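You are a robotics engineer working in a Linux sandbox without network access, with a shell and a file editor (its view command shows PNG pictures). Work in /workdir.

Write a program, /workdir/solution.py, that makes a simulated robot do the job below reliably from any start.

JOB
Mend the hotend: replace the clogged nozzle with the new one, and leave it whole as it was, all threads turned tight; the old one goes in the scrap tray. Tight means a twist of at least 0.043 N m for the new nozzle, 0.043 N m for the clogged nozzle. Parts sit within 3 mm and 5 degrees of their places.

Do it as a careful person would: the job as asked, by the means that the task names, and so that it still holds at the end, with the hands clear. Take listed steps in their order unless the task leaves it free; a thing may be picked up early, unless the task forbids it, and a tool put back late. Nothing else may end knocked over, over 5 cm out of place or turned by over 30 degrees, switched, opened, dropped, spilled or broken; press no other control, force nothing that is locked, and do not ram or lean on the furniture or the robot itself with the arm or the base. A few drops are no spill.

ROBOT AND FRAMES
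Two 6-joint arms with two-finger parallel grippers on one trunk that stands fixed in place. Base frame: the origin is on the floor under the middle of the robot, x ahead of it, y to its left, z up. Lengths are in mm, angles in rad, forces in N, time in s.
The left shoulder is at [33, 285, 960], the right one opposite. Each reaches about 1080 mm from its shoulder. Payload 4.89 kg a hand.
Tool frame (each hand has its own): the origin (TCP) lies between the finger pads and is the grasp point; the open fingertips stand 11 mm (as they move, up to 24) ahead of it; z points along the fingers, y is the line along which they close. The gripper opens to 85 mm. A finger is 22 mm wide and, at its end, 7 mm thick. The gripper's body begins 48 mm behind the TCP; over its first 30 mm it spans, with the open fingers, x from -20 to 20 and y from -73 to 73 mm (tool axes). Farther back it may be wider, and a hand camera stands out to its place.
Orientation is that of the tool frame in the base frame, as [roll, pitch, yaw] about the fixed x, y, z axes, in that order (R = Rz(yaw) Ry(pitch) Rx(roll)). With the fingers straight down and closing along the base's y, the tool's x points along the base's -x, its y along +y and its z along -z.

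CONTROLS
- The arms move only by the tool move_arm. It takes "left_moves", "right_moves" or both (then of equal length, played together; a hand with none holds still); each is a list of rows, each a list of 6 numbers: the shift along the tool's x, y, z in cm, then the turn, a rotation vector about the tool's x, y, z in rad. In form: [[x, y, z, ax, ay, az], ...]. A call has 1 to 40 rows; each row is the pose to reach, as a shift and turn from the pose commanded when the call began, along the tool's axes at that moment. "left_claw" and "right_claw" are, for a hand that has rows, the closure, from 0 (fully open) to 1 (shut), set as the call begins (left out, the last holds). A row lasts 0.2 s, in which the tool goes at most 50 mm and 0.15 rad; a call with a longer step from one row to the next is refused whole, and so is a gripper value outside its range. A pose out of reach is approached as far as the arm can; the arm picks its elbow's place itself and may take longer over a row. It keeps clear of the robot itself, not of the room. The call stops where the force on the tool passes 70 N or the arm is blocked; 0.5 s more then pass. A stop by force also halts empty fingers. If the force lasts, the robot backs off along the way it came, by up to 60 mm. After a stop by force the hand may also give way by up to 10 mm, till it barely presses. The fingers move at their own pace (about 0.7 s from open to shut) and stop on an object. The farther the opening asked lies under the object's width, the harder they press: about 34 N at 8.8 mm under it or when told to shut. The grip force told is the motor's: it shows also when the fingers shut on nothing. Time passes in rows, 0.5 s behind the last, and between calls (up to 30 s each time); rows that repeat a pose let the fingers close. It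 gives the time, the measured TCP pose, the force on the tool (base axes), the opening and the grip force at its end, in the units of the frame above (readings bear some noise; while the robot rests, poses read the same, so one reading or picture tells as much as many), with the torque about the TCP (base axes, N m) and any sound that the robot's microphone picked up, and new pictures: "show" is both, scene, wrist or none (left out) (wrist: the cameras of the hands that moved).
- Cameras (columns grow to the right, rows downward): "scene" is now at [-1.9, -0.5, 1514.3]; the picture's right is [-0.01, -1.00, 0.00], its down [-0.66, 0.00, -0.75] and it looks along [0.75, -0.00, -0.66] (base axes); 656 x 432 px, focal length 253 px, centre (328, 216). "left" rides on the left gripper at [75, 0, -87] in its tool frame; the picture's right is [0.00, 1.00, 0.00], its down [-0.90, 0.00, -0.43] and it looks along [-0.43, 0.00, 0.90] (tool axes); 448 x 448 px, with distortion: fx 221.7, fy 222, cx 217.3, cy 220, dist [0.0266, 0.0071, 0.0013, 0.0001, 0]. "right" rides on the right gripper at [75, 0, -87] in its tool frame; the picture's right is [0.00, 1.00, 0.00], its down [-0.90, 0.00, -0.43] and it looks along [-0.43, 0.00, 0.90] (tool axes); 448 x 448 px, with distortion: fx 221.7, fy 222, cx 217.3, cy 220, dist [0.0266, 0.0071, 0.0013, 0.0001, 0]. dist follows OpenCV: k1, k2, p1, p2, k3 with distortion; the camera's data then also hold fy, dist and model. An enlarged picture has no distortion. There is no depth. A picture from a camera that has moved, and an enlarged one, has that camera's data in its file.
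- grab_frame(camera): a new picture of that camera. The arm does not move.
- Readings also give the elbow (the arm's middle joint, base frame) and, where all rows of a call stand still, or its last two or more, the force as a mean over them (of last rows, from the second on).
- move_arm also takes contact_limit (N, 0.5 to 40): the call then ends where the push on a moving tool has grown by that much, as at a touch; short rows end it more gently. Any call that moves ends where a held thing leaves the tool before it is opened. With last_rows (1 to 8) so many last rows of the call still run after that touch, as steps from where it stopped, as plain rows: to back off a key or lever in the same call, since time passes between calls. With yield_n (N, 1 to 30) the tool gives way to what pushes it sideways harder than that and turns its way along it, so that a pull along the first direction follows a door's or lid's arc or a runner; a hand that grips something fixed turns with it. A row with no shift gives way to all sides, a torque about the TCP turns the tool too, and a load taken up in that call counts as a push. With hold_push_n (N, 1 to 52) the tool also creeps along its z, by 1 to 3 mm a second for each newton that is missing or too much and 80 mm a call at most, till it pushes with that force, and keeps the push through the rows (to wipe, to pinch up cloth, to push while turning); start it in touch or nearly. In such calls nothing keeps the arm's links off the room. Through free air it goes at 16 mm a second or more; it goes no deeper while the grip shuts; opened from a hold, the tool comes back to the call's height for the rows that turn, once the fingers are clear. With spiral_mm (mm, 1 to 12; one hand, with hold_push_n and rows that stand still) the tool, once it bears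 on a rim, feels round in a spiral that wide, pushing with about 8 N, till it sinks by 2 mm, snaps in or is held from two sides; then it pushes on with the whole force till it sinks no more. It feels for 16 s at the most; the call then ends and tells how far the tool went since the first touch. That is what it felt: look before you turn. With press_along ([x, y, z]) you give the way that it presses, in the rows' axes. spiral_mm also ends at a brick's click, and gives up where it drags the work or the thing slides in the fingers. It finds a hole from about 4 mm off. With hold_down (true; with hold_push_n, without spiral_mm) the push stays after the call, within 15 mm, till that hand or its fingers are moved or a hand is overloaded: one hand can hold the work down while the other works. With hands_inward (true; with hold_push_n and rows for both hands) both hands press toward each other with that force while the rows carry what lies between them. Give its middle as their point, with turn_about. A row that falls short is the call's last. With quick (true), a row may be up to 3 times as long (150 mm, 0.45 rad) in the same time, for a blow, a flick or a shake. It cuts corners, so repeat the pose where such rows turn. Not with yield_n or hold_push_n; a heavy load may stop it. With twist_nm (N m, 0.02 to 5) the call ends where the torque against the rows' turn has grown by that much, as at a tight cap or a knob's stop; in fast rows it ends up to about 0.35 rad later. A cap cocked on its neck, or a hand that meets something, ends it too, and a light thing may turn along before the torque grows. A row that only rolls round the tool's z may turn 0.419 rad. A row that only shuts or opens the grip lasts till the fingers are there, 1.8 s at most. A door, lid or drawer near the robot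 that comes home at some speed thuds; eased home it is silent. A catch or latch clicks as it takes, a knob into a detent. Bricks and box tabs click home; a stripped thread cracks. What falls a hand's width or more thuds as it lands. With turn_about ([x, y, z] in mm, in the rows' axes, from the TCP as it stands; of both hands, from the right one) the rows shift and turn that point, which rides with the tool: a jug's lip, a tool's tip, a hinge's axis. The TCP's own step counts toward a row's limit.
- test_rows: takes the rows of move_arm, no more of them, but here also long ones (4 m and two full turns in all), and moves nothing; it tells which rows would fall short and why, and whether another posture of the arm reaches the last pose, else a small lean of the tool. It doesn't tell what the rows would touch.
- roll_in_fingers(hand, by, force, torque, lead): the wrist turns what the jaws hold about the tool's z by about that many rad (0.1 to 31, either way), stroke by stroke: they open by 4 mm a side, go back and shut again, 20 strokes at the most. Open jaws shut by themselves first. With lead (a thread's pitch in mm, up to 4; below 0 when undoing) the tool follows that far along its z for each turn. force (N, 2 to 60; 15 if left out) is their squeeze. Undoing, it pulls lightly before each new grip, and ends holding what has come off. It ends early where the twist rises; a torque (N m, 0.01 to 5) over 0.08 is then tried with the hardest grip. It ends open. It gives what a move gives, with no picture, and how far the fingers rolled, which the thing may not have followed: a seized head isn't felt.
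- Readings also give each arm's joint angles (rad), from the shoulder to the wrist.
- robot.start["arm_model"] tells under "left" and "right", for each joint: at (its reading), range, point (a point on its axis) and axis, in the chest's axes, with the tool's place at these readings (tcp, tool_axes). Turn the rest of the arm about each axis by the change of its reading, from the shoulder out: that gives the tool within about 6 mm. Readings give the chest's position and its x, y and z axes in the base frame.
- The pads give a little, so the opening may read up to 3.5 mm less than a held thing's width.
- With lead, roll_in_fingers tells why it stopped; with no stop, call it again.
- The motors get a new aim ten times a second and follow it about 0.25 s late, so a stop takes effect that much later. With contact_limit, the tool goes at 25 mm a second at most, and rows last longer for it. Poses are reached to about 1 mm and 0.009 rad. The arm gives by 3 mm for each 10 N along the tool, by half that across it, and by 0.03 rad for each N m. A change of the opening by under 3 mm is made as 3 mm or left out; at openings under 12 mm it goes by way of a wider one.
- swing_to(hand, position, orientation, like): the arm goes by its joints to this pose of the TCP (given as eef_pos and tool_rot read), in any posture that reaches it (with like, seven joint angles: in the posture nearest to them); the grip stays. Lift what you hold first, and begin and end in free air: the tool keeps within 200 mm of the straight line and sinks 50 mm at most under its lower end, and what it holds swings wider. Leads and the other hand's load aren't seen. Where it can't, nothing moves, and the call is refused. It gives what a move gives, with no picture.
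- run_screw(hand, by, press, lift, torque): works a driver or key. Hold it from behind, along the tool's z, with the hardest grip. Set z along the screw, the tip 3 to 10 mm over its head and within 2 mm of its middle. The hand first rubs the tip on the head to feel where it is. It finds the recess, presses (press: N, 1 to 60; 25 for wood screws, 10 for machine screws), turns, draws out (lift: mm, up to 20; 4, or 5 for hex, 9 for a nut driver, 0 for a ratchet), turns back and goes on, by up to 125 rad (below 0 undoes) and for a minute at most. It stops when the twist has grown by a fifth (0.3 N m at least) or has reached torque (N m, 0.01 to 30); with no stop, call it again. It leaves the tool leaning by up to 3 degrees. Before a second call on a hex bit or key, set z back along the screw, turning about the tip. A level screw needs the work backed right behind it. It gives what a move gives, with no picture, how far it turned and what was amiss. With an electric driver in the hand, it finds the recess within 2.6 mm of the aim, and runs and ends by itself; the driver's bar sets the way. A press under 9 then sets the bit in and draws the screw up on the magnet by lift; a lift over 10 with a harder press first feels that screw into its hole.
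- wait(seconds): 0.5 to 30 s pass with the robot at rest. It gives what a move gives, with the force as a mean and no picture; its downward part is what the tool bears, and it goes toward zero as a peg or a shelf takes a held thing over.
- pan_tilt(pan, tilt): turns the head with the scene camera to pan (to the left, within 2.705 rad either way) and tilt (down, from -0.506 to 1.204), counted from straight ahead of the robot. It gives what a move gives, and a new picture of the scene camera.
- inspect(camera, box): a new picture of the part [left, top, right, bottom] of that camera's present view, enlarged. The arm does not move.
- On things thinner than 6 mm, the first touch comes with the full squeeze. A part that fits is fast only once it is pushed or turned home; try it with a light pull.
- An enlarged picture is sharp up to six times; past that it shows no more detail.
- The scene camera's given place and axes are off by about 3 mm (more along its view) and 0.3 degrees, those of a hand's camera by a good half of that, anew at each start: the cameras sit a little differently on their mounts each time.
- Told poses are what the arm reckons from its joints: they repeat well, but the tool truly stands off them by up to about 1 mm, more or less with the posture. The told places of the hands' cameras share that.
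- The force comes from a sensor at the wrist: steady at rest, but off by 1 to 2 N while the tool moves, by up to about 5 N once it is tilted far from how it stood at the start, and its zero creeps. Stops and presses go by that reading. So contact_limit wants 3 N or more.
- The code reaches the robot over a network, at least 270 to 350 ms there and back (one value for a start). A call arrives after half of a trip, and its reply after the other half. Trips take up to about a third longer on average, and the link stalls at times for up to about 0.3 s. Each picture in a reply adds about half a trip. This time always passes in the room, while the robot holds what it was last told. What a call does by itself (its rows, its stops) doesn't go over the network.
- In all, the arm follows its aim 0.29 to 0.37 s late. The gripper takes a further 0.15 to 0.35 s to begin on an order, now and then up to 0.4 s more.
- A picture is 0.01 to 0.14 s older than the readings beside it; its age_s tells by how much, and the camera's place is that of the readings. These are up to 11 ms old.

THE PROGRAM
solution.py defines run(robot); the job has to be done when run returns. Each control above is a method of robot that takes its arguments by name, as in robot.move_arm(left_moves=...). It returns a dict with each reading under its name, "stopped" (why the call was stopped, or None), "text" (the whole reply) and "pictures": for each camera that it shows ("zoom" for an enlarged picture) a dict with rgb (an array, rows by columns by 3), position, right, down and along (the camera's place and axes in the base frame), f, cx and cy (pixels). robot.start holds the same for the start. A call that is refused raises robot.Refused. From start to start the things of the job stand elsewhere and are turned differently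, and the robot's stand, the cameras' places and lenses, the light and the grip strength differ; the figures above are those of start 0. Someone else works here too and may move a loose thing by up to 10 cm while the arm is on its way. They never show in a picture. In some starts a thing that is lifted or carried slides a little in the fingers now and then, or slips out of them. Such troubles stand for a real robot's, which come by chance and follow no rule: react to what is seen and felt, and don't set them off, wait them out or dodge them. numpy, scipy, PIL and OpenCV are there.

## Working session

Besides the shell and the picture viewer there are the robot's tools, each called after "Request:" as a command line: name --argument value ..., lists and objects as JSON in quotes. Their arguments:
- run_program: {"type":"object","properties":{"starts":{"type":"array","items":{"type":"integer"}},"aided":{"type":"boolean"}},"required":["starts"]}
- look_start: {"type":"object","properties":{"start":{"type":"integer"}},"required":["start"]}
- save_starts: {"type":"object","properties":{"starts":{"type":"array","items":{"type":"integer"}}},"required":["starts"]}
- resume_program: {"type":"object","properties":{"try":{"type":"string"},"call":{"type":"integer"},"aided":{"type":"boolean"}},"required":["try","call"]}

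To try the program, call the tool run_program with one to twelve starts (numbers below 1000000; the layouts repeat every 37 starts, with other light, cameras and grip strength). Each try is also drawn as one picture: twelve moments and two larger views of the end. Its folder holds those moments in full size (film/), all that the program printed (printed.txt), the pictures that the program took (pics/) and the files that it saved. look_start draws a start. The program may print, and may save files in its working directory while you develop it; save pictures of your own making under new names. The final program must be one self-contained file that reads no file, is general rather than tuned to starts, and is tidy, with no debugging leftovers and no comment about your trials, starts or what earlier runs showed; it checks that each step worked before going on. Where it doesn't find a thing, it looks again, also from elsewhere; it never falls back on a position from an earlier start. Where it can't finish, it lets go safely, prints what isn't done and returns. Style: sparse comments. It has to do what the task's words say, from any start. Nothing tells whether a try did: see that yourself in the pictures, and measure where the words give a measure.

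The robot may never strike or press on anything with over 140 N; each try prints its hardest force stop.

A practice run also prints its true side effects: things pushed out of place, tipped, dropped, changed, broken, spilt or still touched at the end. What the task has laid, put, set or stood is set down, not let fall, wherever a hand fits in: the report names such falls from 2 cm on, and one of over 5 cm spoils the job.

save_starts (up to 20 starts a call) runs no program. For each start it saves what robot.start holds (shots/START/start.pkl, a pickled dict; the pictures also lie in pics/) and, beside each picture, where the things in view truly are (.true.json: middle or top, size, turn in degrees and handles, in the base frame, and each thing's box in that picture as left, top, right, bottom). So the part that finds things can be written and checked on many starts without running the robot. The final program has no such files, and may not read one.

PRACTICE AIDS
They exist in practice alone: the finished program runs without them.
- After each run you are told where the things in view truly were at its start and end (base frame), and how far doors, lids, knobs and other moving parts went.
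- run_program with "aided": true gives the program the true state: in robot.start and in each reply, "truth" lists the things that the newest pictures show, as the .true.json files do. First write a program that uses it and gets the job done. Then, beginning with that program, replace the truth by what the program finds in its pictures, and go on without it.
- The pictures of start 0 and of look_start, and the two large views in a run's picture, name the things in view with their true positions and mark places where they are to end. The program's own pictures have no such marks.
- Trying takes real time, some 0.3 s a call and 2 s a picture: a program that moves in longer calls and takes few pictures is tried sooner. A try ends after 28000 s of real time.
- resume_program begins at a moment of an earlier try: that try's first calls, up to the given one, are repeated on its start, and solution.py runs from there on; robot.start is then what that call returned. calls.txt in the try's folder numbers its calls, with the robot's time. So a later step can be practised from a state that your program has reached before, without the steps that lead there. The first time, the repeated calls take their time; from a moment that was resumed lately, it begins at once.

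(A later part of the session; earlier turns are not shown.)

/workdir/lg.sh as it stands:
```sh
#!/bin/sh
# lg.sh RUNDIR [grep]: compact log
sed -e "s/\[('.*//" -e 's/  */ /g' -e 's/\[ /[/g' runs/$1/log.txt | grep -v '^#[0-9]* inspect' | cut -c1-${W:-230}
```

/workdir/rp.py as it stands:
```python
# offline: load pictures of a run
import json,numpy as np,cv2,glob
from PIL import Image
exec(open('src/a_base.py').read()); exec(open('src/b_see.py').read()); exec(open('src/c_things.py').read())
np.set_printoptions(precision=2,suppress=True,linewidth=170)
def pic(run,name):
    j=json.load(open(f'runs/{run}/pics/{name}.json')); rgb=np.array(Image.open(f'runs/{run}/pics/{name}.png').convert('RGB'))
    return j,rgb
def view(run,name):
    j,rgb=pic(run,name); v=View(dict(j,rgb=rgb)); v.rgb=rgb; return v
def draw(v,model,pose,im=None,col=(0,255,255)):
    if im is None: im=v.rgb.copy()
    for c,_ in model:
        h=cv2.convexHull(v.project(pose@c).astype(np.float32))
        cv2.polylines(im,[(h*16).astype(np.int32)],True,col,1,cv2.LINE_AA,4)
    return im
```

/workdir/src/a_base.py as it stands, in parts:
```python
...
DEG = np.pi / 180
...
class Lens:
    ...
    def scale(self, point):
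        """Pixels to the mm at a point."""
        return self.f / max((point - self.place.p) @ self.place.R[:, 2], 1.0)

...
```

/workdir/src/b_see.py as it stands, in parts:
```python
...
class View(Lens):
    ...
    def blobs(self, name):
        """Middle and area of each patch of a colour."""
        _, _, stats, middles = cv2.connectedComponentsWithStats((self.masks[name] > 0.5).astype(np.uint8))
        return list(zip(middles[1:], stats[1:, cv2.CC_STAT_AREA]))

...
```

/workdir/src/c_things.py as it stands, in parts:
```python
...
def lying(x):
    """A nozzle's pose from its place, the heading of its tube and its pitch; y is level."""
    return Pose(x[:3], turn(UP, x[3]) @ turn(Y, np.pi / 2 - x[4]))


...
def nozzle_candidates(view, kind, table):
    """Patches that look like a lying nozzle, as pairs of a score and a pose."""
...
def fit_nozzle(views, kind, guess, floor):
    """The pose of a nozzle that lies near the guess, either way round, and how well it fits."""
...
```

Request:
run_program --starts '[13,27,40,41,42,44,45,46,47,48,49,51]' --aided true

```text
start 13: the program ran to its end; ended at 584 s after 131 calls; force stops 0; side effects: none; picture: runs/021_start13/film.png
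truly, at the start (base frame, mm): silicone sock middle [823.0, -52.0, 811.0], turned -90.0 degrees; scrap top [937.0, 81.0, 744.0], turned 156.0 degrees; bearing pack middle [783.0, -302.0, 748.0], turned -6.0 degrees; brown mailer left front ear middle [704.0, -474.0, 741.0], turned to -0.0 degrees (shut 90.0, open 0.0); brown mailer left inner wall middle [784.0, -400.0, 741.0], turned to 0.0 degrees (shut 90.0, open 0.0); brown mailer left wall top middle [784.0, -432.0, 741.0], turned to 0.0 degrees (shut 90.0, open 0.0)
truly, at the end (base frame, mm): new nozzle middle [823.0, -52.0, 807.0], turned -110.0 degrees; silicone sock middle [823.0, -52.0, 811.0], turned -90.0 degrees; scrap top [937.0, 81.0, 744.0], turned 156.0 degrees; brown mailer front wall middle [703.0, -582.0, 741.0], turned to 0.0 degrees (shut 90.0, open 0.0); brown mailer left front ear middle [704.0, -474.0, 741.0], turned to -0.0 degrees (shut 90.0, open 0.0); brown mailer right front ear middle [704.0, -690.0, 741.0], turned to -0.0 degrees (shut 90.0, open 0.0); brown mailer middle [784.0, -582.0, 741.0], turned -90.0 degrees; brown mailer left outer wall middle [784.0, -464.0, 741.0], turned to -0.0 degrees (shut 90.0, open 0.0); brown mailer right outer wall middle [784.0, -700.0, 741.0], turned to -0.0 degrees (shut 90.0, open 0.0); brown mailer left wall top middle [784.0, -432.0, 741.0], turned to 0.0 degrees (shut 90.0, open 0.0); brown mailer right wall top middle [784.0, -732.0, 741.0], turned to 0.0 degrees (shut 90.0, open 0.0); brown mailer left inner wall middle [784.0, -400.0, 741.0], turned to 0.0 degrees (shut 90.0, open 0.0)
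truly, parts that move: brown mailer left front ear turns from 90 (shut) to 0 (open) degrees: -0 at the start, -0 to -0 on the way, -0 at the end; brown mailer left inner wall turns from 90 (shut) to 0 (open) degrees: 0 at the start, 0 to 0 on the way, 0 at the end; brown mailer left wall top turns from 90 (shut) to 0 (open) degrees: 0 at the start, 0 to 0 on the way, 0 at the end; brown mailer front wall turns from 90 (shut) to 0 (open) degrees: 0 at the start, 0 to 0 on the way, 0 at the end; brown mailer right front ear turns from 90 (shut) to 0 (open) degrees: -0 at the start, -0 to -0 on the way, -0 at the end; brown mailer left outer wall turns from 90 (shut) to 0 (open) degrees: -0 at the start, -0 to -0 on the way, -0 at the end; brown mailer right outer wall turns from 90 (shut) to 0 (open) degrees: -0 at the start, -0 to -0 on the way, -0 at the end; brown mailer right wall top turns from 90 (shut) to 0 (open) degrees: 0 at the start, 0 to 0 on the way, 0 at the end
The hotend is mended.

start 27: the program ran to its end; ended at 798 s after 250 calls; force stops 0; side effects: none; picture: runs/021_start27/film.png
truly, at the start (base frame, mm): new nozzle middle [850.0, -68.0, 751.0], turned -101.0 degrees; silicone sock middle [823.0, -52.0, 811.0], turned -90.0 degrees; scrap top [938.0, -133.0, 744.0], turned -107.0 degrees; brown mailer left front ear middle [704.0, -474.0, 741.0], turned to -0.0 degrees (shut 90.0, open 0.0); bearing pack middle [783.0, -302.0, 748.0], turned -6.0 degrees; brown mailer left inner wall middle [784.0, -400.0, 741.0], turned to 0.0 degrees (shut 90.0, open 0.0); brown mailer left wall top middle [784.0, -432.0, 741.0], turned to 0.0 degrees (shut 90.0, open 0.0); brown mailer left outer wall middle [784.0,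 -464.0, 741.0], turned to -0.0 degrees (shut 90.0, open 0.0); brown mailer front wall middle [703.0, -582.0, 741.0], turned to 0.0 degrees (shut 90.0, open 0.0); brown mailer middle [784.0, -582.0, 741.0], turned -90.0 degrees; brown mailer left back ear middle [864.0, -474.0, 741.0], turned to 0.0 degrees (shut 90.0, open 0.0)
truly, at the end (base frame, mm): new nozzle middle [850.0, -68.0, 751.0], turned -101.0 degrees; silicone sock middle [724.0, -168.0, 750.0], turned -90.0 degrees; scrap top [938.0, -133.0, 744.0], turned -107.0 degrees; brown mailer front wall middle [703.0, -582.0, 741.0], turned to 0.0 degrees (shut 90.0, open 0.0); brown mailer left front ear middle [704.0, -474.0, 741.0], turned to -0.0 degrees (shut 90.0, open 0.0); brown mailer right front ear middle [704.0, -690.0, 741.0], turned to -0.0 degrees (shut 90.0, open 0.0); brown mailer middle [784.0, -582.0, 741.0], turned -90.0 degrees; brown mailer left outer wall middle [784.0, -464.0, 741.0], turned to -0.0 degrees (shut 90.0, open 0.0); brown mailer right outer wall middle [784.0, -700.0, 741.0], turned to -0.0 degrees (shut 90.0, open 0.0); brown mailer left wall top middle [784.0, -432.0, 741.0], turned to 0.0 degrees (shut 90.0, open 0.0); brown mailer right wall top middle [784.0, -732.0, 741.0], turned to 0.0 degrees (shut 90.0, open 0.0); brown mailer left inner wall middle [784.0, -400.0, 741.0], turned to 0.0 degrees (shut 90.0, open 0.0)
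truly, parts that move: brown mailer left front ear turns from 90 (shut) to 0 (open) degrees: -0 at the start, -0 to -0 on the way, -0 at the end; brown mailer left inner wall turns from 90 (shut) to 0 (open) degrees: 0 at the start, 0 to 0 on the way, 0 at the end; brown mailer left wall top turns from 90 (shut) to 0 (open) degrees: 0 at the start, 0 to 0 on the way, 0 at the end; brown mailer left outer wall turns from 90 (shut) to 0 (open) degrees: -0 at the start, -0 to -0 on the way, -0 at the end; brown mailer front wall turns from 90 (shut) to 0 (open) degrees: 0 at the start, 0 to 0 on the way, 0 at the end; brown mailer left back ear turns from 90 (shut) to 0 (open) degrees: 0 at the start, 0 to 0 on the way, 0 at the end; brown mailer right front ear turns from 90 (shut) to 0 (open) degrees: -0 at the start, -0 to -0 on the way, -0 at the end; brown mailer right outer wall turns from 90 (shut) to 0 (open) degrees: -0 at the start, -0 to -0 on the way, -0 at the end
fit_new: the new nozzle cannot be taken
fit_new: the new nozzle cannot be taken
fit_new: the new nozzle cannot be taken
fit_new: the new nozzle cannot be taken
fit_new: the new nozzle cannot be taken
fit_new: the new nozzle cannot be taken
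Not done: screw the new nozzle in tight; put the sock back on

start 40: the program ran to its end; ended at 499 s after 102 calls; force stops 0; side effects: none; picture: runs/021_start40/film.png
truly, at the start (base frame, mm): new nozzle middle [676.0, -245.0, 746.0], turned 21.0 degrees; silicone sock middle [773.0, -152.0, 811.0], turned -90.0 degrees; scrap top [882.0, -27.0, 744.0], turned -80.0 degrees; bearing pack middle [733.0, -402.0, 748.0], turned -6.0 degrees; brown mailer left front ear middle [654.0, -574.0, 741.0], turned to -0.0 degrees (shut 90.0, open 0.0); brown mailer left inner wall middle [734.0, -500.0, 741.0], turned to 0.0 degrees (shut 90.0, open 0.0); brown mailer left wall top middle [734.0, -532.0, 741.0], turned to 0.0 degrees (shut 90.0, open 0.0); brown mailer left outer wall middle [734.0, -564.0, 741.0], turned to -0.0 degrees (shut 90.0, open 0.0); brown mailer front wall middle [653.0, -682.0, 741.0], turned to 0.0 degrees (shut 90.0, open 0.0); brown mailer left back ear middle [814.0, -574.0, 741.0], turned to 0.0 degrees (shut 90.0, open 0.0); brown mailer middle [734.0, -682.0, 741.0], turned -90.0 degrees; brown mailer back wall middle [816.0, -682.0, 741.0], turned to -0.0 degrees (shut 90.0, open 0.0); brown mailer left lid wing middle [896.0, -584.0, 741.0], turned to 0.0 degrees (shut 90.0, open 0.0)
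truly, at the end (base frame, mm): new nozzle middle [773.0, -152.0, 807.0], turned -156.0 degrees; silicone sock middle [773.0, -152.0, 811.0], turned -90.0 degrees; scrap top [882.0, -27.0, 744.0], turned -80.0 degrees; brown mailer left front ear middle [654.0, -574.0, 741.0], turned to -0.0 degrees (shut 90.0, open 0.0); brown mailer front wall middle [653.0, -682.0, 741.0], turned to 0.0 degrees (shut 90.0, open 0.0); brown mailer left outer wall middle [734.0, -564.0, 741.0], turned to -0.0 degrees (shut 90.0, open 0.0); brown mailer left wall top middle [734.0, -532.0, 741.0], turned to 0.0 degrees (shut 90.0, open 0.0); brown mailer left inner wall middle [734.0, -500.0, 741.0], turned to 0.0 degrees (shut 90.0, open 0.0); brown mailer middle [734.0, -682.0, 741.0], turned -90.0 degrees; brown mailer right front ear middle [654.0, -790.0, 741.0], turned to -0.0 degrees (shut 90.0, open 0.0); bearing pack middle [733.0, -402.0, 748.0], turned -6.0 degrees; brown mailer left back ear middle [814.0, -574.0, 741.0], turned to 0.0 degrees (shut 90.0, open 0.0); brown mailer right outer wall middle [734.0, -800.0, 741.0], turned to -0.0 degrees (shut 90.0, open 0.0); brown mailer back wall middle [816.0, -682.0, 741.0], turned to -0.0 degrees (shut 90.0, open 0.0)
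truly, parts that move: brown mailer left front ear turns from 90 (shut) to 0 (open) degrees: -0 at the start, -0 to -0 on the way, -0 at the end; brown mailer left inner wall turns from 90 (shut) to 0 (open) degrees: 0 at the start, 0 to 0 on the way, 0 at the end; brown mailer left wall top turns from 90 (shut) to 0 (open) degrees: 0 at the start, 0 to 0 on the way, 0 at the end; brown mailer left outer wall turns from 90 (shut) to 0 (open) degrees: -0 at the start, -0 to -0 on the way, -0 at the end; brown mailer front wall turns from 90 (shut) to 0 (open) degrees: 0 at the start, 0 to 0 on the way, 0 at the end; brown mailer left back ear turns from 90 (shut) to 0 (open) degrees: 0 at the start, 0 to 0 on the way, 0 at the end; brown mailer back wall turns from 90 (shut) to 0 (open) degrees: -0 at the start, -0 to -0 on the way, -0 at the end; brown mailer left lid wing turns from 90 (shut) to 0 (open) degrees: 0 at the start, 0 to 0 on the way, 0 at the end
The hotend is mended.

start 41: the program ran to its end; ended at 556 s after 122 calls; force stops 0; side effects: none; picture: runs/021_start41/film.png
truly, at the start (base frame, mm): new nozzle middle [887.0, -15.0, 746.0], turned 150.0 degrees; silicone sock middle [773.0, -102.0, 811.0], turned -90.0 degrees; scrap top [904.0, -209.0, 744.0], turned -92.0 degrees; bearing pack middle [733.0, -352.0, 748.0], turned -6.0 degrees; brown mailer left inner wall middle [734.0, -450.0, 741.0], turned to 0.0 degrees (shut 90.0, open 0.0); brown mailer left wall top middle [734.0, -482.0, 741.0], turned to 0.0 degrees (shut 90.0, open 0.0); brown mailer left front ear middle [654.0, -524.0, 741.0], turned to -0.0 degrees (shut 90.0, open 0.0); brown mailer left outer wall middle [734.0, -514.0, 741.0],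 turned to -0.0 degrees (shut 90.0, open 0.0); scrap tray middle [904.0, -209.0, 751.0], turned -92.0 degrees; brown mailer left back ear middle [814.0, -524.0, 741.0], turned to 0.0 degrees (shut 90.0, open 0.0)
truly, at the end (base frame, mm): new nozzle middle [773.0, -102.0, 807.0], turned -112.0 degrees; silicone sock middle [773.0, -102.0, 811.0], turned -90.0 degrees; scrap top [904.0, -209.0, 744.0], turned -92.0 degrees; brown mailer left front ear middle [654.0, -524.0, 741.0], turned to -0.0 degrees (shut 90.0, open 0.0); brown mailer front wall middle [653.0, -632.0, 741.0], turned to 0.0 degrees (shut 90.0, open 0.0); brown mailer right front ear middle [654.0, -740.0, 741.0], turned to -0.0 degrees (shut 90.0, open 0.0); brown mailer left outer wall middle [734.0, -514.0, 741.0], turned to -0.0 degrees (shut 90.0, open 0.0); brown mailer middle [734.0, -632.0, 741.0], turned -90.0 degrees; brown mailer left wall top middle [734.0, -482.0, 741.0], turned to 0.0 degrees (shut 90.0, open 0.0); brown mailer left inner wall middle [734.0, -450.0, 741.0], turned to 0.0 degrees (shut 90.0, open 0.0); brown mailer right outer wall middle [734.0, -750.0, 741.0], turned to -0.0 degrees (shut 90.0, open 0.0); bearing pack middle [733.0, -352.0, 748.0], turned -6.0 degrees; brown mailer right wall top middle [734.0, -782.0, 741.0], turned to 0.0 degrees (shut 90.0, open 0.0); brown mailer left back ear middle [814.0, -524.0, 741.0], turned to 0.0 degrees (shut 90.0, open 0.0); brown mailer back wall middle [816.0, -632.0, 741.0], turned to -0.0 degrees (shut 90.0, open 0.0); brown mailer right inner wall middle [734.0, -814.0, 741.0], turned to 0.0 degrees (shut 90.0, open 0.0)
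truly, parts that move: brown mailer left inner wall turns from 90 (shut) to 0 (open) degrees: 0 at the start, 0 to 0 on the way, 0 at the end; brown mailer left wall top turns from 90 (shut) to 0 (open) degrees: 0 at the start, 0 to 0 on the way, 0 at the end; brown mailer left front ear turns from 90 (shut) to 0 (open) degrees: -0 at the start, -0 to -0 on the way, -0 at the end; brown mailer left outer wall turns from 90 (shut) to 0 (open) degrees: -0 at the start, -0 to -0 on the way, -0 at the end; brown mailer left back ear turns from 90 (shut) to 0 (open) degrees: 0 at the start, 0 to 0 on the way, 0 at the end; brown mailer front wall turns from 90 (shut) to 0 (open) degrees: 0 at the start, 0 to 0 on the way, 0 at the end; brown mailer right front ear turns from 90 (shut) to 0 (open) degrees: -0 at the start, -0 to -0 on the way, -0 at the end; brown mailer right outer wall turns from 90 (shut) to 0 (open) degrees: -0 at the start, -0 to -0 on the way, -0 at the end
The hotend is mended.

start 42: the program ran to its end; ended at 492 s after 103 calls; force stops 0; side effects: none; picture: runs/021_start42/film.png
truly, at the start (base frame, mm): new nozzle middle [762.0, -163.0, 746.0], turned -14.0 degrees; silicone sock middle [773.0, -52.0, 811.0], turned -90.0 degrees; scrap top [894.0, -82.0, 744.0], turned 93.0 degrees; brown mailer left front ear middle [654.0, -474.0, 741.0], turned to -0.0 degrees (shut 90.0, open 0.0); bearing pack middle [733.0, -302.0, 748.0], turned -6.0 degrees; brown mailer left inner wall middle [734.0, -400.0, 741.0], turned to 0.0 degrees (shut 90.0, open 0.0); brown mailer left wall top middle [734.0, -432.0, 741.0], turned to 0.0 degrees (shut 90.0, open 0.0); brown mailer left outer wall middle [734.0, -464.0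, 741.0], turned to -0.0 degrees (shut 90.0, open 0.0); brown mailer front wall middle [653.0, -582.0, 741.0], turned to 0.0 degrees (shut 90.0, open 0.0); brown mailer middle [734.0, -582.0, 741.0], turned -90.0 degrees; brown mailer left back ear middle [814.0, -474.0, 741.0], turned to 0.0 degrees (shut 90.0, open 0.0)
truly, at the end (base frame, mm): new nozzle middle [773.0, -52.0, 807.0], turned -138.0 degrees; silicone sock middle [773.0, -52.0, 811.0], turned -90.0 degrees; scrap top [894.0, -82.0, 744.0], turned 93.0 degrees; brown mailer front wall middle [653.0, -582.0, 741.0], turned to 0.0 degrees (shut 90.0, open 0.0); brown mailer left front ear middle [654.0, -474.0, 741.0], turned to -0.0 degrees (shut 90.0, open 0.0); brown mailer right front ear middle [654.0, -690.0, 741.0], turned to -0.0 degrees (shut 90.0, open 0.0); brown mailer middle [734.0, -582.0, 741.0], turned -90.0 degrees; brown mailer left outer wall middle [734.0, -464.0, 741.0], turned to -0.0 degrees (shut 90.0, open 0.0); brown mailer right outer wall middle [734.0, -700.0, 741.0], turned to -0.0 degrees (shut 90.0, open 0.0); brown mailer left wall top middle [734.0, -432.0, 741.0], turned to 0.0 degrees (shut 90.0, open 0.0); brown mailer right wall top middle [734.0, -732.0, 741.0], turned to 0.0 degrees (shut 90.0, open 0.0); brown mailer left inner wall middle [734.0, -400.0, 741.0], turned to 0.0 degrees (shut 90.0, open 0.0); brown mailer right inner wall middle [734.0, -764.0, 741.0], turned to 0.0 degrees (shut 90.0, open 0.0); brown mailer back wall middle [816.0, -582.0, 741.0], turned to -0.0 degrees (shut 90.0, open 0.0); brown mailer left back ear middle [814.0, -474.0, 741.0], turned to 0.0 degrees (shut 90.0, open 0.0)
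truly, parts that move: brown mailer left front ear turns from 90 (shut) to 0 (open) degrees: -0 at the start, -0 to -0 on the way, -0 at the end; brown mailer left inner wall turns from 90 (shut) to 0 (open) degrees: 0 at the start, 0 to 0 on the way, 0 at the end; brown mailer left wall top turns from 90 (shut) to 0 (open) degrees: 0 at the start, 0 to 0 on the way, 0 at the end; brown mailer left outer wall turns from 90 (shut) to 0 (open) degrees: -0 at the start, -0 to -0 on the way, -0 at the end; brown mailer front wall turns from 90 (shut) to 0 (open) degrees: 0 at the start, 0 to 0 on the way, 0 at the end; brown mailer left back ear turns from 90 (shut) to 0 (open) degrees: 0 at the start, 0 to 0 on the way, 0 at the end; brown mailer right front ear turns from 90 (shut) to 0 (open) degrees: -0 at the start, -0 to -0 on the way, -0 at the end; brown mailer right outer wall turns from 90 (shut) to 0 (open) degrees: -0 at the start, -0 to -0 on the way, -0 at the end
The hotend is mended.

start 44: the program ran to its end; ended at 589 s after 122 calls; force stops 0; side effects: none; picture: runs/021_start44/film.png
truly, at the start (base frame, mm): silicone sock middle [823.0, -52.0, 811.0], turned -90.0 degrees; scrap top [949.0, -227.0, 744.0], turned -115.0 degrees; bearing pack middle [783.0, -302.0, 748.0], turned -6.0 degrees; brown mailer left inner wall middle [784.0, -400.0, 741.0], turned to 0.0 degrees (shut 90.0, open 0.0); brown mailer left front ear middle [704.0, -474.0, 741.0], turned to -0.0 degrees (shut 90.0, open 0.0); brown mailer left wall top middle [784.0, -432.0, 741.0], turned to 0.0 degrees (shut 90.0, open 0.0); brown mailer left outer wall middle [784.0, -464.0, 741.0], turned to -0.0 degrees (shut 90.0, open 0.0); brown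 mailer left back ear middle [864.0, -474.0, 741.0], turned to 0.0 degrees (shut 90.0, open 0.0); brown mailer front wall middle [703.0, -582.0, 741.0], turned to 0.0 degrees (shut 90.0, open 0.0); brown mailer middle [784.0, -582.0, 741.0], turned -90.0 degrees; scrap tray middle [949.0, -227.0, 751.0], turned -115.0 degrees; brown mailer left lid wing middle [946.0, -484.0, 741.0], turned to 0.0 degrees (shut 90.0, open 0.0); brown mailer back wall middle [866.0, -582.0, 741.0], turned to -0.0 degrees (shut 90.0, open 0.0)
truly, at the end (base frame, mm): new nozzle middle [823.0, -52.0, 807.0], turned -89.0 degrees; silicone sock middle [823.0, -52.0, 811.0], turned -90.0 degrees; scrap top [949.0, -227.0, 744.0], turned -115.0 degrees; brown mailer front wall middle [703.0, -582.0, 741.0], turned to 0.0 degrees (shut 90.0, open 0.0); brown mailer left front ear middle [704.0, -474.0, 741.0], turned to -0.0 degrees (shut 90.0, open 0.0); brown mailer right front ear middle [704.0, -690.0, 741.0], turned to -0.0 degrees (shut 90.0, open 0.0); brown mailer middle [784.0, -582.0, 741.0], turned -90.0 degrees; brown mailer left outer wall middle [784.0, -464.0, 741.0], turned to -0.0 degrees (shut 90.0, open 0.0); brown mailer right outer wall middle [784.0, -700.0, 741.0], turned to -0.0 degrees (shut 90.0, open 0.0); brown mailer left wall top middle [784.0, -432.0, 741.0], turned to 0.0 degrees (shut 90.0, open 0.0); brown mailer right wall top middle [784.0, -732.0, 741.0], turned to 0.0 degrees (shut 90.0, open 0.0); brown mailer left inner wall middle [784.0, -400.0, 741.0], turned to 0.0 degrees (shut 90.0, open 0.0)
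truly, parts that move: brown mailer left inner wall turns from 90 (shut) to 0 (open) degrees: 0 at the start, 0 to 0 on the way, 0 at the end; brown mailer left front ear turns from 90 (shut) to 0 (open) degrees: -0 at the start, -0 to -0 on the way, -0 at the end; brown mailer left wall top turns from 90 (shut) to 0 (open) degrees: 0 at the start, 0 to 0 on the way, 0 at the end; brown mailer left outer wall turns from 90 (shut) to 0 (open) degrees: -0 at the start, -0 to -0 on the way, -0 at the end; brown mailer left back ear turns from 90 (shut) to 0 (open) degrees: 0 at the start, 0 to 0 on the way, 0 at the end; brown mailer front wall turns from 90 (shut) to 0 (open) degrees: 0 at the start, 0 to 0 on the way, 0 at the end; brown mailer left lid wing turns from 90 (shut) to 0 (open) degrees: 0 at the start, 0 to 0 on the way, 0 at the end; brown mailer back wall turns from 90 (shut) to 0 (open) degrees: -0 at the start, -0 to -0 on the way, -0 at the end
The hotend is mended.

start 45: the program ran to its end; ended at 555 s after 122 calls; force stops 0; side effects: none; picture: runs/021_start45/film.png
truly, at the start (base frame, mm): new nozzle middle [907.0, -121.0, 746.0], turned 151.0 degrees; silicone sock middle [823.0, -52.0, 811.0], turned -90.0 degrees; scrap top [929.0, -236.0, 744.0], turned -89.0 degrees; bearing pack middle [783.0, -302.0, 748.0], turned -6.0 degrees
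truly, at the end (base frame, mm): new nozzle middle [823.0, -52.0, 807.0], turned 163.0 degrees; silicone sock middle [823.0, -52.0, 811.0], turned -91.0 degrees; scrap top [929.0, -236.0, 744.0], turned -89.0 degrees; brown mailer front wall middle [703.0, -582.0, 741.0], turned to 0.0 degrees (shut 90.0, open 0.0); brown mailer left front ear middle [704.0, -474.0, 741.0], turned to -0.0 degrees (shut 90.0, open 0.0); brown mailer right front ear middle [704.0, -690.0, 741.0], turned to -0.0 degrees (shut 90.0, open 0.0); brown mailer middle [784.0, -582.0, 741.0], turned -90.0 degrees; brown mailer left outer wall middle [784.0, -464.0, 741.0], turned to -0.0 degrees (shut 90.0, open 0.0); brown mailer right outer wall middle [784.0, -700.0, 741.0], turned to -0.0 degrees (shut 90.0, open 0.0); brown mailer left wall top middle [784.0, -432.0, 741.0], turned to 0.0 degrees (shut 90.0, open 0.0); brown mailer right wall top middle [784.0, -732.0, 741.0], turned to 0.0 degrees (shut 90.0, open 0.0); brown mailer left inner wall middle [784.0, -400.0, 741.0], turned to 0.0 degrees (shut 90.0, open 0.0)
truly, parts that move: brown mailer front wall turns from 90 (shut) to 0 (open) degrees: 0 at the start, 0 to 0 on the way, 0 at the end; brown mailer left front ear turns from 90 (shut) to 0 (open) degrees: -0 at the start, -0 to -0 on the way, -0 at the end; brown mailer right front ear turns from 90 (shut) to 0 (open) degrees: -0 at the start, -0 to -0 on the way, -0 at the end; brown mailer left outer wall turns from 90 (shut) to 0 (open) degrees: -0 at the start, -0 to -0 on the way, -0 at the end; brown mailer right outer wall turns from 90 (shut) to 0 (open) degrees: -0 at the start, -0 to -0 on the way, -0 at the end; brown mailer left wall top turns from 90 (shut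) to 0 (open) degrees: 0 at the start, 0 to 0 on the way, 0 at the end; brown mailer right wall top turns from 90 (shut) to 0 (open) degrees: 0 at the start, 0 to 0 on the way, 0 at the end; brown mailer left inner wall turns from 90 (shut) to 0 (open) degrees: 0 at the start, 0 to 0 on the way, 0 at the end
The hotend is mended.

start 46: the program ran to its end; ended at 506 s after 102 calls; force stops 0; side effects: none; picture: runs/021_start46/film.png
truly, at the start (base frame, mm): new nozzle middle [792.0, -227.0, 746.0], turned -87.0 degrees; silicone sock middle [773.0, -52.0, 811.0], turned -90.0 degrees; clogged nozzle middle [773.0, -52.0, 807.0], turned -90.0 degrees; scrap top [904.0, -242.0, 744.0], turned -78.0 degrees; brown mailer left front ear middle [654.0, -474.0, 741.0], turned to -0.0 degrees (shut 90.0, open 0.0); brown mailer left inner wall middle [734.0, -400.0, 741.0], turned to 0.0 degrees (shut 90.0, open 0.0); bearing pack middle [733.0, -302.0, 748.0], turned -6.0 degrees; brown mailer left wall top middle [734.0, -432.0, 741.0], turned to 0.0 degrees (shut 90.0, open 0.0); brown mailer left outer wall middle [734.0, -464.0, 741.0], turned to -0.0 degrees (shut 90.0, open 0.0); brown mailer front wall middle [653.0, -582.0, 741.0], turned to 0.0 degrees (shut 90.0, open 0.0); brown mailer left back ear middle [814.0, -474.0, 741.0], turned to 0.0 degrees (shut 90.0, open 0.0); brown mailer middle [734.0, -582.0, 741.0], turned -90.0 degrees; brown mailer back wall middle [816.0, -582.0, 741.0], turned to -0.0 degrees (shut 90.0, open 0.0); brown mailer left lid wing middle [896.0, -484.0, 741.0], turned to 0.0 degrees (shut 90.0, open 0.0); scrap tray middle [904.0, -242.0, 751.0], turned -78.0 degrees; brown mailer right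 front ear middle [654.0, -690.0, 741.0], turned to -0.0 degrees (shut 90.0, open 0.0)
truly, at the end (base frame, mm): new nozzle middle [773.0, -52.0, 807.0], turned -153.0 degrees; silicone sock middle [773.0, -52.0, 811.0], turned -90.0 degrees; scrap top [904.0, -242.0, 744.0], turned -78.0 degrees; brown mailer front wall middle [653.0, -582.0, 741.0], turned to 0.0 degrees (shut 90.0, open 0.0); brown mailer left front ear middle [654.0, -474.0, 741.0], turned to -0.0 degrees (shut 90.0, open 0.0); brown mailer right front ear middle [654.0, -690.0, 741.0], turned to -0.0 degrees (shut 90.0, open 0.0); brown mailer middle [734.0, -582.0, 741.0], turned -90.0 degrees; brown mailer left outer wall middle [734.0, -464.0, 741.0], turned to -0.0 degrees (shut 90.0, open 0.0); brown mailer right outer wall middle [734.0, -700.0, 741.0], turned to -0.0 degrees (shut 90.0, open 0.0); brown mailer left wall top middle [734.0, -432.0, 741.0], turned to 0.0 degrees (shut 90.0, open 0.0); brown mailer right wall top middle [734.0, -732.0, 741.0], turned to 0.0 degrees (shut 90.0, open 0.0); brown mailer left inner wall middle [734.0, -400.0, 741.0], turned to 0.0 degrees (shut 90.0, open 0.0); brown mailer right inner wall middle [734.0, -764.0, 741.0], turned to 0.0 degrees (shut 90.0, open 0.0); brown mailer back wall middle [816.0, -582.0, 741.0], turned to -0.0 degrees (shut 90.0, open 0.0); brown mailer left back ear middle [814.0, -474.0, 741.0], turned to 0.0 degrees (shut 90.0, open 0.0)
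truly, parts that move: brown mailer left front ear turns from 90 (shut) to 0 (open) degrees: -0 at the start, -0 to -0 on the way, -0 at the end; brown mailer left inner wall turns from 90 (shut) to 0 (open) degrees: 0 at the start, 0 to 0 on the way, 0 at the end; brown mailer left wall top turns from 90 (shut) to 0 (open) degrees: 0 at the start, 0 to 0 on the way, 0 at the end; brown mailer left outer wall turns from 90 (shut) to 0 (open) degrees: -0 at the start, -0 to -0 on the way, -0 at the end; brown mailer front wall turns from 90 (shut) to 0 (open) degrees: 0 at the start, 0 to 0 on the way, 0 at the end; brown mailer left back ear turns from 90 (shut) to 0 (open) degrees: 0 at the start, 0 to 0 on the way, 0 at the end; brown mailer back wall turns from 90 (shut) to 0 (open) degrees: -0 at the start, -0 to -0 on the way, -0 at the end; brown mailer left lid wing turns from 90 (shut) to 0 (open) degrees: 0 at the start, 0 to 0 on the way, 0 at the end
The hotend is mended.

start 47: the program ran to its end; ended at 502 s after 104 calls; force stops 0; side effects: none; picture: runs/021_start47/film.png
truly, at the start (base frame, mm): new nozzle middle [685.0, 85.0, 746.0], turned -22.0 degrees; silicone sock middle [823.0, -52.0, 811.0], turned -90.0 degrees; scrap top [922.0, -40.0, 744.0], turned 20.0 degrees; bearing pack middle [783.0, -302.0, 748.0], turned -6.0 degrees; brown mailer left inner wall middle [784.0, -400.0, 741.0], turned to 0.0 degrees (shut 90.0, open 0.0); brown mailer left front ear middle [704.0, -474.0, 741.0], turned to -0.0 degrees (shut 90.0, open 0.0); brown mailer left wall top middle [784.0, -432.0, 741.0], turned to 0.0 degrees (shut 90.0, open 0.0)
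truly, at the end (base frame, mm): new nozzle middle [823.0, -52.0, 807.0], turned -155.0 degrees; silicone sock middle [823.0, -52.0, 811.0], turned -90.0 degrees; clogged nozzle middle [913.0, -52.0, 751.0], turned 136.0 degrees; scrap top [922.0, -40.0, 744.0], turned 20.0 degrees; brown mailer front wall middle [703.0, -582.0, 741.0], turned to 0.0 degrees (shut 90.0, open 0.0); brown mailer left front ear middle [704.0, -474.0, 741.0], turned to -0.0 degrees (shut 90.0, open 0.0); brown mailer right front ear middle [704.0, -690.0, 741.0], turned to -0.0 degrees (shut 90.0, open 0.0); brown mailer middle [784.0, -582.0, 741.0], turned -90.0 degrees; brown mailer left outer wall middle [784.0, -464.0, 741.0], turned to -0.0 degrees (shut 90.0, open 0.0); brown mailer right outer wall middle [784.0, -700.0, 741.0], turned to -0.0 degrees (shut 90.0, open 0.0); brown mailer left wall top middle [784.0, -432.0, 741.0], turned to 0.0 degrees (shut 90.0, open 0.0); brown mailer right wall top middle [784.0, -732.0, 741.0], turned to 0.0 degrees (shut 90.0, open 0.0); brown mailer left inner wall middle [784.0, -400.0, 741.0], turned to 0.0 degrees (shut 90.0, open 0.0)
truly, parts that move: brown mailer left inner wall turns from 90 (shut) to 0 (open) degrees: 0 at the start, 0 to 0 on the way, 0 at the end; brown mailer left front ear turns from 90 (shut) to 0 (open) degrees: -0 at the start, -0 to -0 on the way, -0 at the end; brown mailer left wall top turns from 90 (shut) to 0 (open) degrees: 0 at the start, 0 to 0 on the way, 0 at the end; brown mailer front wall turns from 90 (shut) to 0 (open) degrees: 0 at the start, 0 to 0 on the way, 0 at the end; brown mailer right front ear turns from 90 (shut) to 0 (open) degrees: -0 at the start, -0 to -0 on the way, -0 at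 the end; brown mailer left outer wall turns from 90 (shut) to 0 (open) degrees: -0 at the start, -0 to -0 on the way, -0 at the end; brown mailer right outer wall turns from 90 (shut) to 0 (open) degrees: -0 at the start, -0 to -0 on the way, -0 at the end; brown mailer right wall top turns from 90 (shut) to 0 (open) degrees: 0 at the start, 0 to 0 on the way, 0 at the end
The hotend is mended.

start 48: the program ran to its end; ended at 511 s after 107 calls; force stops 0; side effects: none; picture: runs/021_start48/film.png
truly, at the start (base frame, mm): new nozzle middle [672.0, -193.0, 746.0], turned -178.0 degrees; silicone sock middle [773.0, -152.0, 811.0], turned -90.0 degrees; clogged nozzle middle [773.0, -152.0, 807.0], turned -90.0 degrees; scrap top [881.0, -236.0, 744.0], turned 102.0 degrees; bearing pack middle [733.0, -402.0, 748.0], turned -6.0 degrees; brown mailer left front ear middle [654.0, -574.0, 741.0], turned to -0.0 degrees (shut 90.0, open 0.0); brown mailer left inner wall middle [734.0, -500.0, 741.0], turned to 0.0 degrees (shut 90.0, open 0.0); brown mailer left wall top middle [734.0, -532.0, 741.0], turned to 0.0 degrees (shut 90.0, open 0.0); brown mailer left outer wall middle [734.0, -564.0, 741.0], turned to -0.0 degrees (shut 90.0, open 0.0); brown mailer front wall middle [653.0, -682.0, 741.0], turned to 0.0 degrees (shut 90.0, open 0.0)
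truly, at the end (base frame, mm): new nozzle middle [773.0, -152.0, 807.0], turned 154.0 degrees; silicone sock middle [773.0, -152.0, 811.0], turned -90.0 degrees; clogged nozzle middle [875.0, -238.0, 750.0], turned 125.0 degrees; scrap top [881.0, -236.0, 744.0], turned 102.0 degrees; brown mailer left front ear middle [654.0, -574.0, 741.0], turned to -0.0 degrees (shut 90.0, open 0.0); brown mailer front wall middle [653.0, -682.0, 741.0], turned to 0.0 degrees (shut 90.0, open 0.0); brown mailer left outer wall middle [734.0, -564.0, 741.0], turned to -0.0 degrees (shut 90.0, open 0.0); brown mailer left wall top middle [734.0, -532.0, 741.0], turned to 0.0 degrees (shut 90.0, open 0.0); brown mailer left inner wall middle [734.0, -500.0, 741.0], turned to 0.0 degrees (shut 90.0, open 0.0); brown mailer middle [734.0, -682.0, 741.0], turned -90.0 degrees; brown mailer right front ear middle [654.0, -790.0, 741.0], turned to -0.0 degrees (shut 90.0, open 0.0); bearing pack middle [733.0, -402.0, 748.0], turned -6.0 degrees; brown mailer left back ear middle [814.0, -574.0, 741.0], turned to 0.0 degrees (shut 90.0, open 0.0); brown mailer right outer wall middle [734.0, -800.0, 741.0], turned to -0.0 degrees (shut 90.0, open 0.0); brown mailer back wall middle [816.0, -682.0, 741.0], turned to -0.0 degrees (shut 90.0, open 0.0)
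truly, parts that move: brown mailer left front ear turns from 90 (shut) to 0 (open) degrees: -0 at the start, -0 to -0 on the way, -0 at the end; brown mailer left inner wall turns from 90 (shut) to 0 (open) degrees: 0 at the start, 0 to 0 on the way, 0 at the end; brown mailer left wall top turns from 90 (shut) to 0 (open) degrees: 0 at the start, 0 to 0 on the way, 0 at the end; brown mailer left outer wall turns from 90 (shut) to 0 (open) degrees: -0 at the start, -0 to -0 on the way, -0 at the end; brown mailer front wall turns from 90 (shut) to 0 (open) degrees: 0 at the start, 0 to 0 on the way, 0 at the end; brown mailer right front ear turns from 90 (shut) to 0 (open) degrees: -0 at the start, -0 to -0 on the way, -0 at the end; brown mailer left back ear turns from 90 (shut) to 0 (open) degrees: 0 at the start, 0 to 0 on the way, 0 at the end; brown mailer right outer wall turns from 90 (shut) to 0 (open) degrees: -0 at the start, -0 to -0 on the way, -0 at the end
The hotend is mended.

start 49: the program ran to its end; ended at 510 s after 107 calls; force stops 0; side effects: none; picture: runs/021_start49/film.png
truly, at the start (base frame, mm): new nozzle middle [636.0, -180.0, 746.0], turned 122.0 degrees; silicone sock middle [773.0, -202.0, 811.0], turned -90.0 degrees; scrap top [850.0, -300.0, 744.0], turned -65.0 degrees; bearing pack middle [733.0, -452.0, 748.0], turned -6.0 degrees; brown mailer left inner wall middle [734.0, -550.0, 741.0], turned to 0.0 degrees (shut 90.0, open 0.0); brown mailer left front ear middle [654.0, -624.0, 741.0], turned to -0.0 degrees (shut 90.0, open 0.0); brown mailer left wall top middle [734.0, -582.0, 741.0], turned to 0.0 degrees (shut 90.0, open 0.0); brown mailer left outer wall middle [734.0, -614.0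, 741.0], turned to -0.0 degrees (shut 90.0, open 0.0)
truly, at the end (base frame, mm): new nozzle middle [773.0, -202.0, 807.0], turned 78.0 degrees; silicone sock middle [773.0, -202.0, 811.0], turned -90.0 degrees; scrap top [850.0, -300.0, 744.0], turned -65.0 degrees; brown mailer left front ear middle [654.0, -624.0, 741.0], turned to -0.0 degrees (shut 90.0, open 0.0); brown mailer front wall middle [653.0, -732.0, 741.0], turned to 0.0 degrees (shut 90.0, open 0.0); brown mailer left wall top middle [734.0, -582.0, 741.0], turned to 0.0 degrees (shut 90.0, open 0.0); brown mailer left inner wall middle [734.0, -550.0, 741.0], turned to 0.0 degrees (shut 90.0, open 0.0); brown mailer left outer wall middle [734.0, -614.0, 741.0], turned to -0.0 degrees (shut 90.0, open 0.0); bearing pack middle [733.0, -452.0, 748.0], turned -6.0 degrees; brown mailer middle [734.0, -732.0, 741.0], turned -90.0 degrees; brown mailer right front ear middle [654.0, -840.0, 741.0], turned to -0.0 degrees (shut 90.0, open 0.0); brown mailer left back ear middle [814.0, -624.0, 741.0], turned to 0.0 degrees (shut 90.0, open 0.0)
truly, parts that move: brown mailer left inner wall turns from 90 (shut) to 0 (open) degrees: 0 at the start, 0 to 0 on the way, 0 at the end; brown mailer left front ear turns from 90 (shut) to 0 (open) degrees: -0 at the start, -0 to -0 on the way, -0 at the end; brown mailer left wall top turns from 90 (shut) to 0 (open) degrees: 0 at the start, 0 to 0 on the way, 0 at the end; brown mailer left outer wall turns from 90 (shut) to 0 (open) degrees: -0 at the start, -0 to -0 on the way, -0 at the end; brown mailer front wall turns from 90 (shut) to 0 (open) degrees: 0 at the start, 0 to 0 on the way, 0 at the end; brown mailer right front ear turns from 90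 (shut) to 0 (open) degrees: -0 at the start, -0 to -0 on the way, -0 at the end; brown mailer left back ear turns from 90 (shut) to 0 (open) degrees: 0 at the start, 0 to 0 on the way, 0 at the end; brown mailer left lid wing turns from 90 (shut) to 0 (open) degrees: 0 at the start, 0 to 0 on the way, 0 at the end
The hotend is mended.

start 51: the program ran to its end; ended at 497 s after 103 calls; force stops 0; side effects: none; picture: runs/021_start51/film.png
truly, at the start (base frame, mm): new nozzle middle [928.0, -189.0, 746.0], turned 47.0 degrees; silicone sock middle [823.0, -152.0, 811.0], turned -90.0 degrees; scrap top [942.0, -341.0, 744.0], turned -93.0 degrees; bearing pack middle [783.0, -402.0, 748.0], turned -6.0 degrees
truly, at the end (base frame, mm): new nozzle middle [823.0, -152.0, 807.0], turned -145.0 degrees; silicone sock middle [823.0, -152.0, 811.0], turned -90.0 degrees; clogged nozzle middle [941.0, -347.0, 751.0], turned 112.0 degrees; scrap top [942.0, -341.0, 744.0], turned -93.0 degrees; brown mailer left front ear middle [704.0, -574.0, 741.0], turned to -0.0 degrees (shut 90.0, open 0.0); brown mailer front wall middle [703.0, -682.0, 741.0], turned to 0.0 degrees (shut 90.0, open 0.0); brown mailer left outer wall middle [784.0, -564.0, 741.0], turned to -0.0 degrees (shut 90.0, open 0.0); brown mailer left wall top middle [784.0, -532.0, 741.0], turned to 0.0 degrees (shut 90.0, open 0.0); brown mailer left inner wall middle [784.0, -500.0, 741.0], turned to 0.0 degrees (shut 90.0, open 0.0); brown mailer right front ear middle [704.0, -790.0, 741.0], turned to -0.0 degrees (shut 90.0, open 0.0); brown mailer middle [784.0, -682.0, 741.0], turned -90.0 degrees; bearing pack middle [783.0, -402.0, 748.0], turned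 -6.0 degrees
truly, parts that move: brown mailer left front ear turns from 90 (shut) to 0 (open) degrees: -0 at the start, -0 to -0 on the way, -0 at the end; brown mailer front wall turns from 90 (shut) to 0 (open) degrees: 0 at the start, 0 to 0 on the way, 0 at the end; brown mailer left outer wall turns from 90 (shut) to 0 (open) degrees: -0 at the start, -0 to -0 on the way, -0 at the end; brown mailer left wall top turns from 90 (shut) to 0 (open) degrees: 0 at the start, 0 to 0 on the way, 0 at the end; brown mailer left inner wall turns from 90 (shut) to 0 (open) degrees: 0 at the start, 0 to 0 on the way, 0 at the end; brown mailer right front ear turns from 90 (shut) to 0 (open) degrees: -0 at the start, -0 to -0 on the way, -0 at the end; brown mailer left back ear turns from 90 (shut) to 0 (open) degrees: 0 at the start, 0 to 0 on the way, 0 at the end; brown mailer left lid wing turns from 90 (shut) to 0 (open) degrees: 0 at the start, 0 to 0 on the way, 0 at the end
The hotend is mended.
```

```bash
cd /workdir; W=200 ./lg.sh 021_start27 | sed -n '/lay_in_tray/,$p' | sed -n '8,22p' | cut -c1-150; grep -n "inspect" runs/021_start27/calls.txt | sed -n '16,22p' | cut -c1-120; ls runs/021_start27/pics/*.png | sed -n '18,30p' | xargs -n1 basename | tr '\n' ' '
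```

```text
#47 242 R let_go<set_down<lay_in_tray [934.7 -138.7 792.4] F [0.6 0.1 -0.1] tz 0.03 o 23.8 0.0 
#48 245 R shift<set_down<lay_in_tray [934.6 -139.4 837.6] F [0.9 0. -0.8] tz 0.02 o 23.8 0.0 
#49 248 R face<spot_nozzle<remove_clogged [934.1 -162.8 868.3] F [1.6 0.1 -0.9] tz 0.08 o 23.8 0.2 
 fit nozzle_near<spot_nozzle [50] [926.2 -147.1 750.7] moved [-1.7 0.3 0.2] turn 1.0 share 0.83
 fit nozzle_near<spot_nozzle [50] [926.2 -147.1 750.7] moved [-0. -0. 0.2] turn 0.6 share 0.83
#51 252 R face<spot_nozzle<fetch_new [849.4 -84.8 864.5] F [1.4 -1.1 -0.7] tz 0.1 o 23.8 0.0 
#54 259 R travel<park<survey [480. -569.2 1021.5] F [0.6 0.3 -0.4] tz 0.01 o 23.8 0.0 
#55 grab_frame scene scene_views<survey<spot_nozzle 
#57 265 L face<overview<survey [800.8 81.8 977.5] F [0.6 0.7 0.2] tz -0.05 o 85.1 0.0 
#59 271 L travel<park<survey [481.3 450.9 1019.4] F [0.6 0.4 -0.2] tz -0.01 o 85.1 0.1 
#60 276 R face<overview<survey [819.7 -177.2 982.3] F [0.3 0.4 -0.2] tz 0.01 o 23.8 0.1 
 fit find_tray<chart [56, 58, 61] [937.8 -133. 740. ] moved [-0.9 0.3 -0. ] turn 1.5 share 0.78
#62 280 R face<spot_nozzle<fetch_new [826. -46.9 864.7] F [0.9 0.6 -0.3] tz -0.02 o 23.8 0.1 
 fit nozzle_near<spot_nozzle [64] [853.8 -61.6 751.5] moved [2.5 -2.1 -0. ] turn 7.8 share 0.97
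 fit nozzle_near<spot_nozzle [64] [853.8 -61.6 751.4] moved [0. -0. -0.] turn 0.0 share 0.97
53:53 253.0 s inspect
56:56 260.2 s inspect
58:58 265.6 s inspect
61:61 276.1 s inspect
63:63 280.2 s inspect
64:64 280.8 s inspect
66:66 289.4 s inspect
055_zoom.png 059_zoom.png 066_zoom.png 068_zoom.png 069_zoom.png 072_scene.png 073_zoom.png 075_zoom.png 079_zoom.png 081_zoom.png 082_zoom.png 084_zoom.png 087_zoom.png 
```

```bash
cd /workdir && python3 - <<'EOF'
from rp import *
ims=[];ms=[]
for n in ('068','081','084','087'):
    v=view('021_start27',n+'_zoom')
    c=sorted(nozzle_candidates(v,'new',745),key=lambda p:-p[0]); print(n,[(round(float(s),2),p.p) for s,p in c[:3]],[int(a/v.scale(np.array([854,-61,750]))**2) for m,a in v.blobs('red') if a>200])
    p,sh=fit_nozzle([v],'new',lying([854,-61.5,751.5,-118*DEG,0]),745); print('   ',p.p,round(sh,2))
    ims.append(v.rgb); ms.append(np.repeat((v.masks['red']*255).astype(np.uint8)[...,None],3,2))
Image.fromarray(np.vstack([np.hstack(ims),np.hstack(ms)])).resize((1200,600)).save('/tmp/m.png')
EOF
```

```text
068 [(0.54, array([840.99, -53.87, 751.5 ]))] [263]
    [854.86 -60.3  751.47] 0.98
081 [(0.95, array([850.3 , -59.15, 751.5 ]))] [198, 17]
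    [854.43 -62.4  751.27] 0.99
084 [(1.11, array([823.4, -58.9, 751.5]))] [15, 15, 71, 18]
    [853.77 -60.67 751.51] 0.14
087 [(1.24, array([853.64, -55.78, 751.5 ]))] [26, 9, 177]
    [854.06 -59.39 751.3 ] 0.92
```

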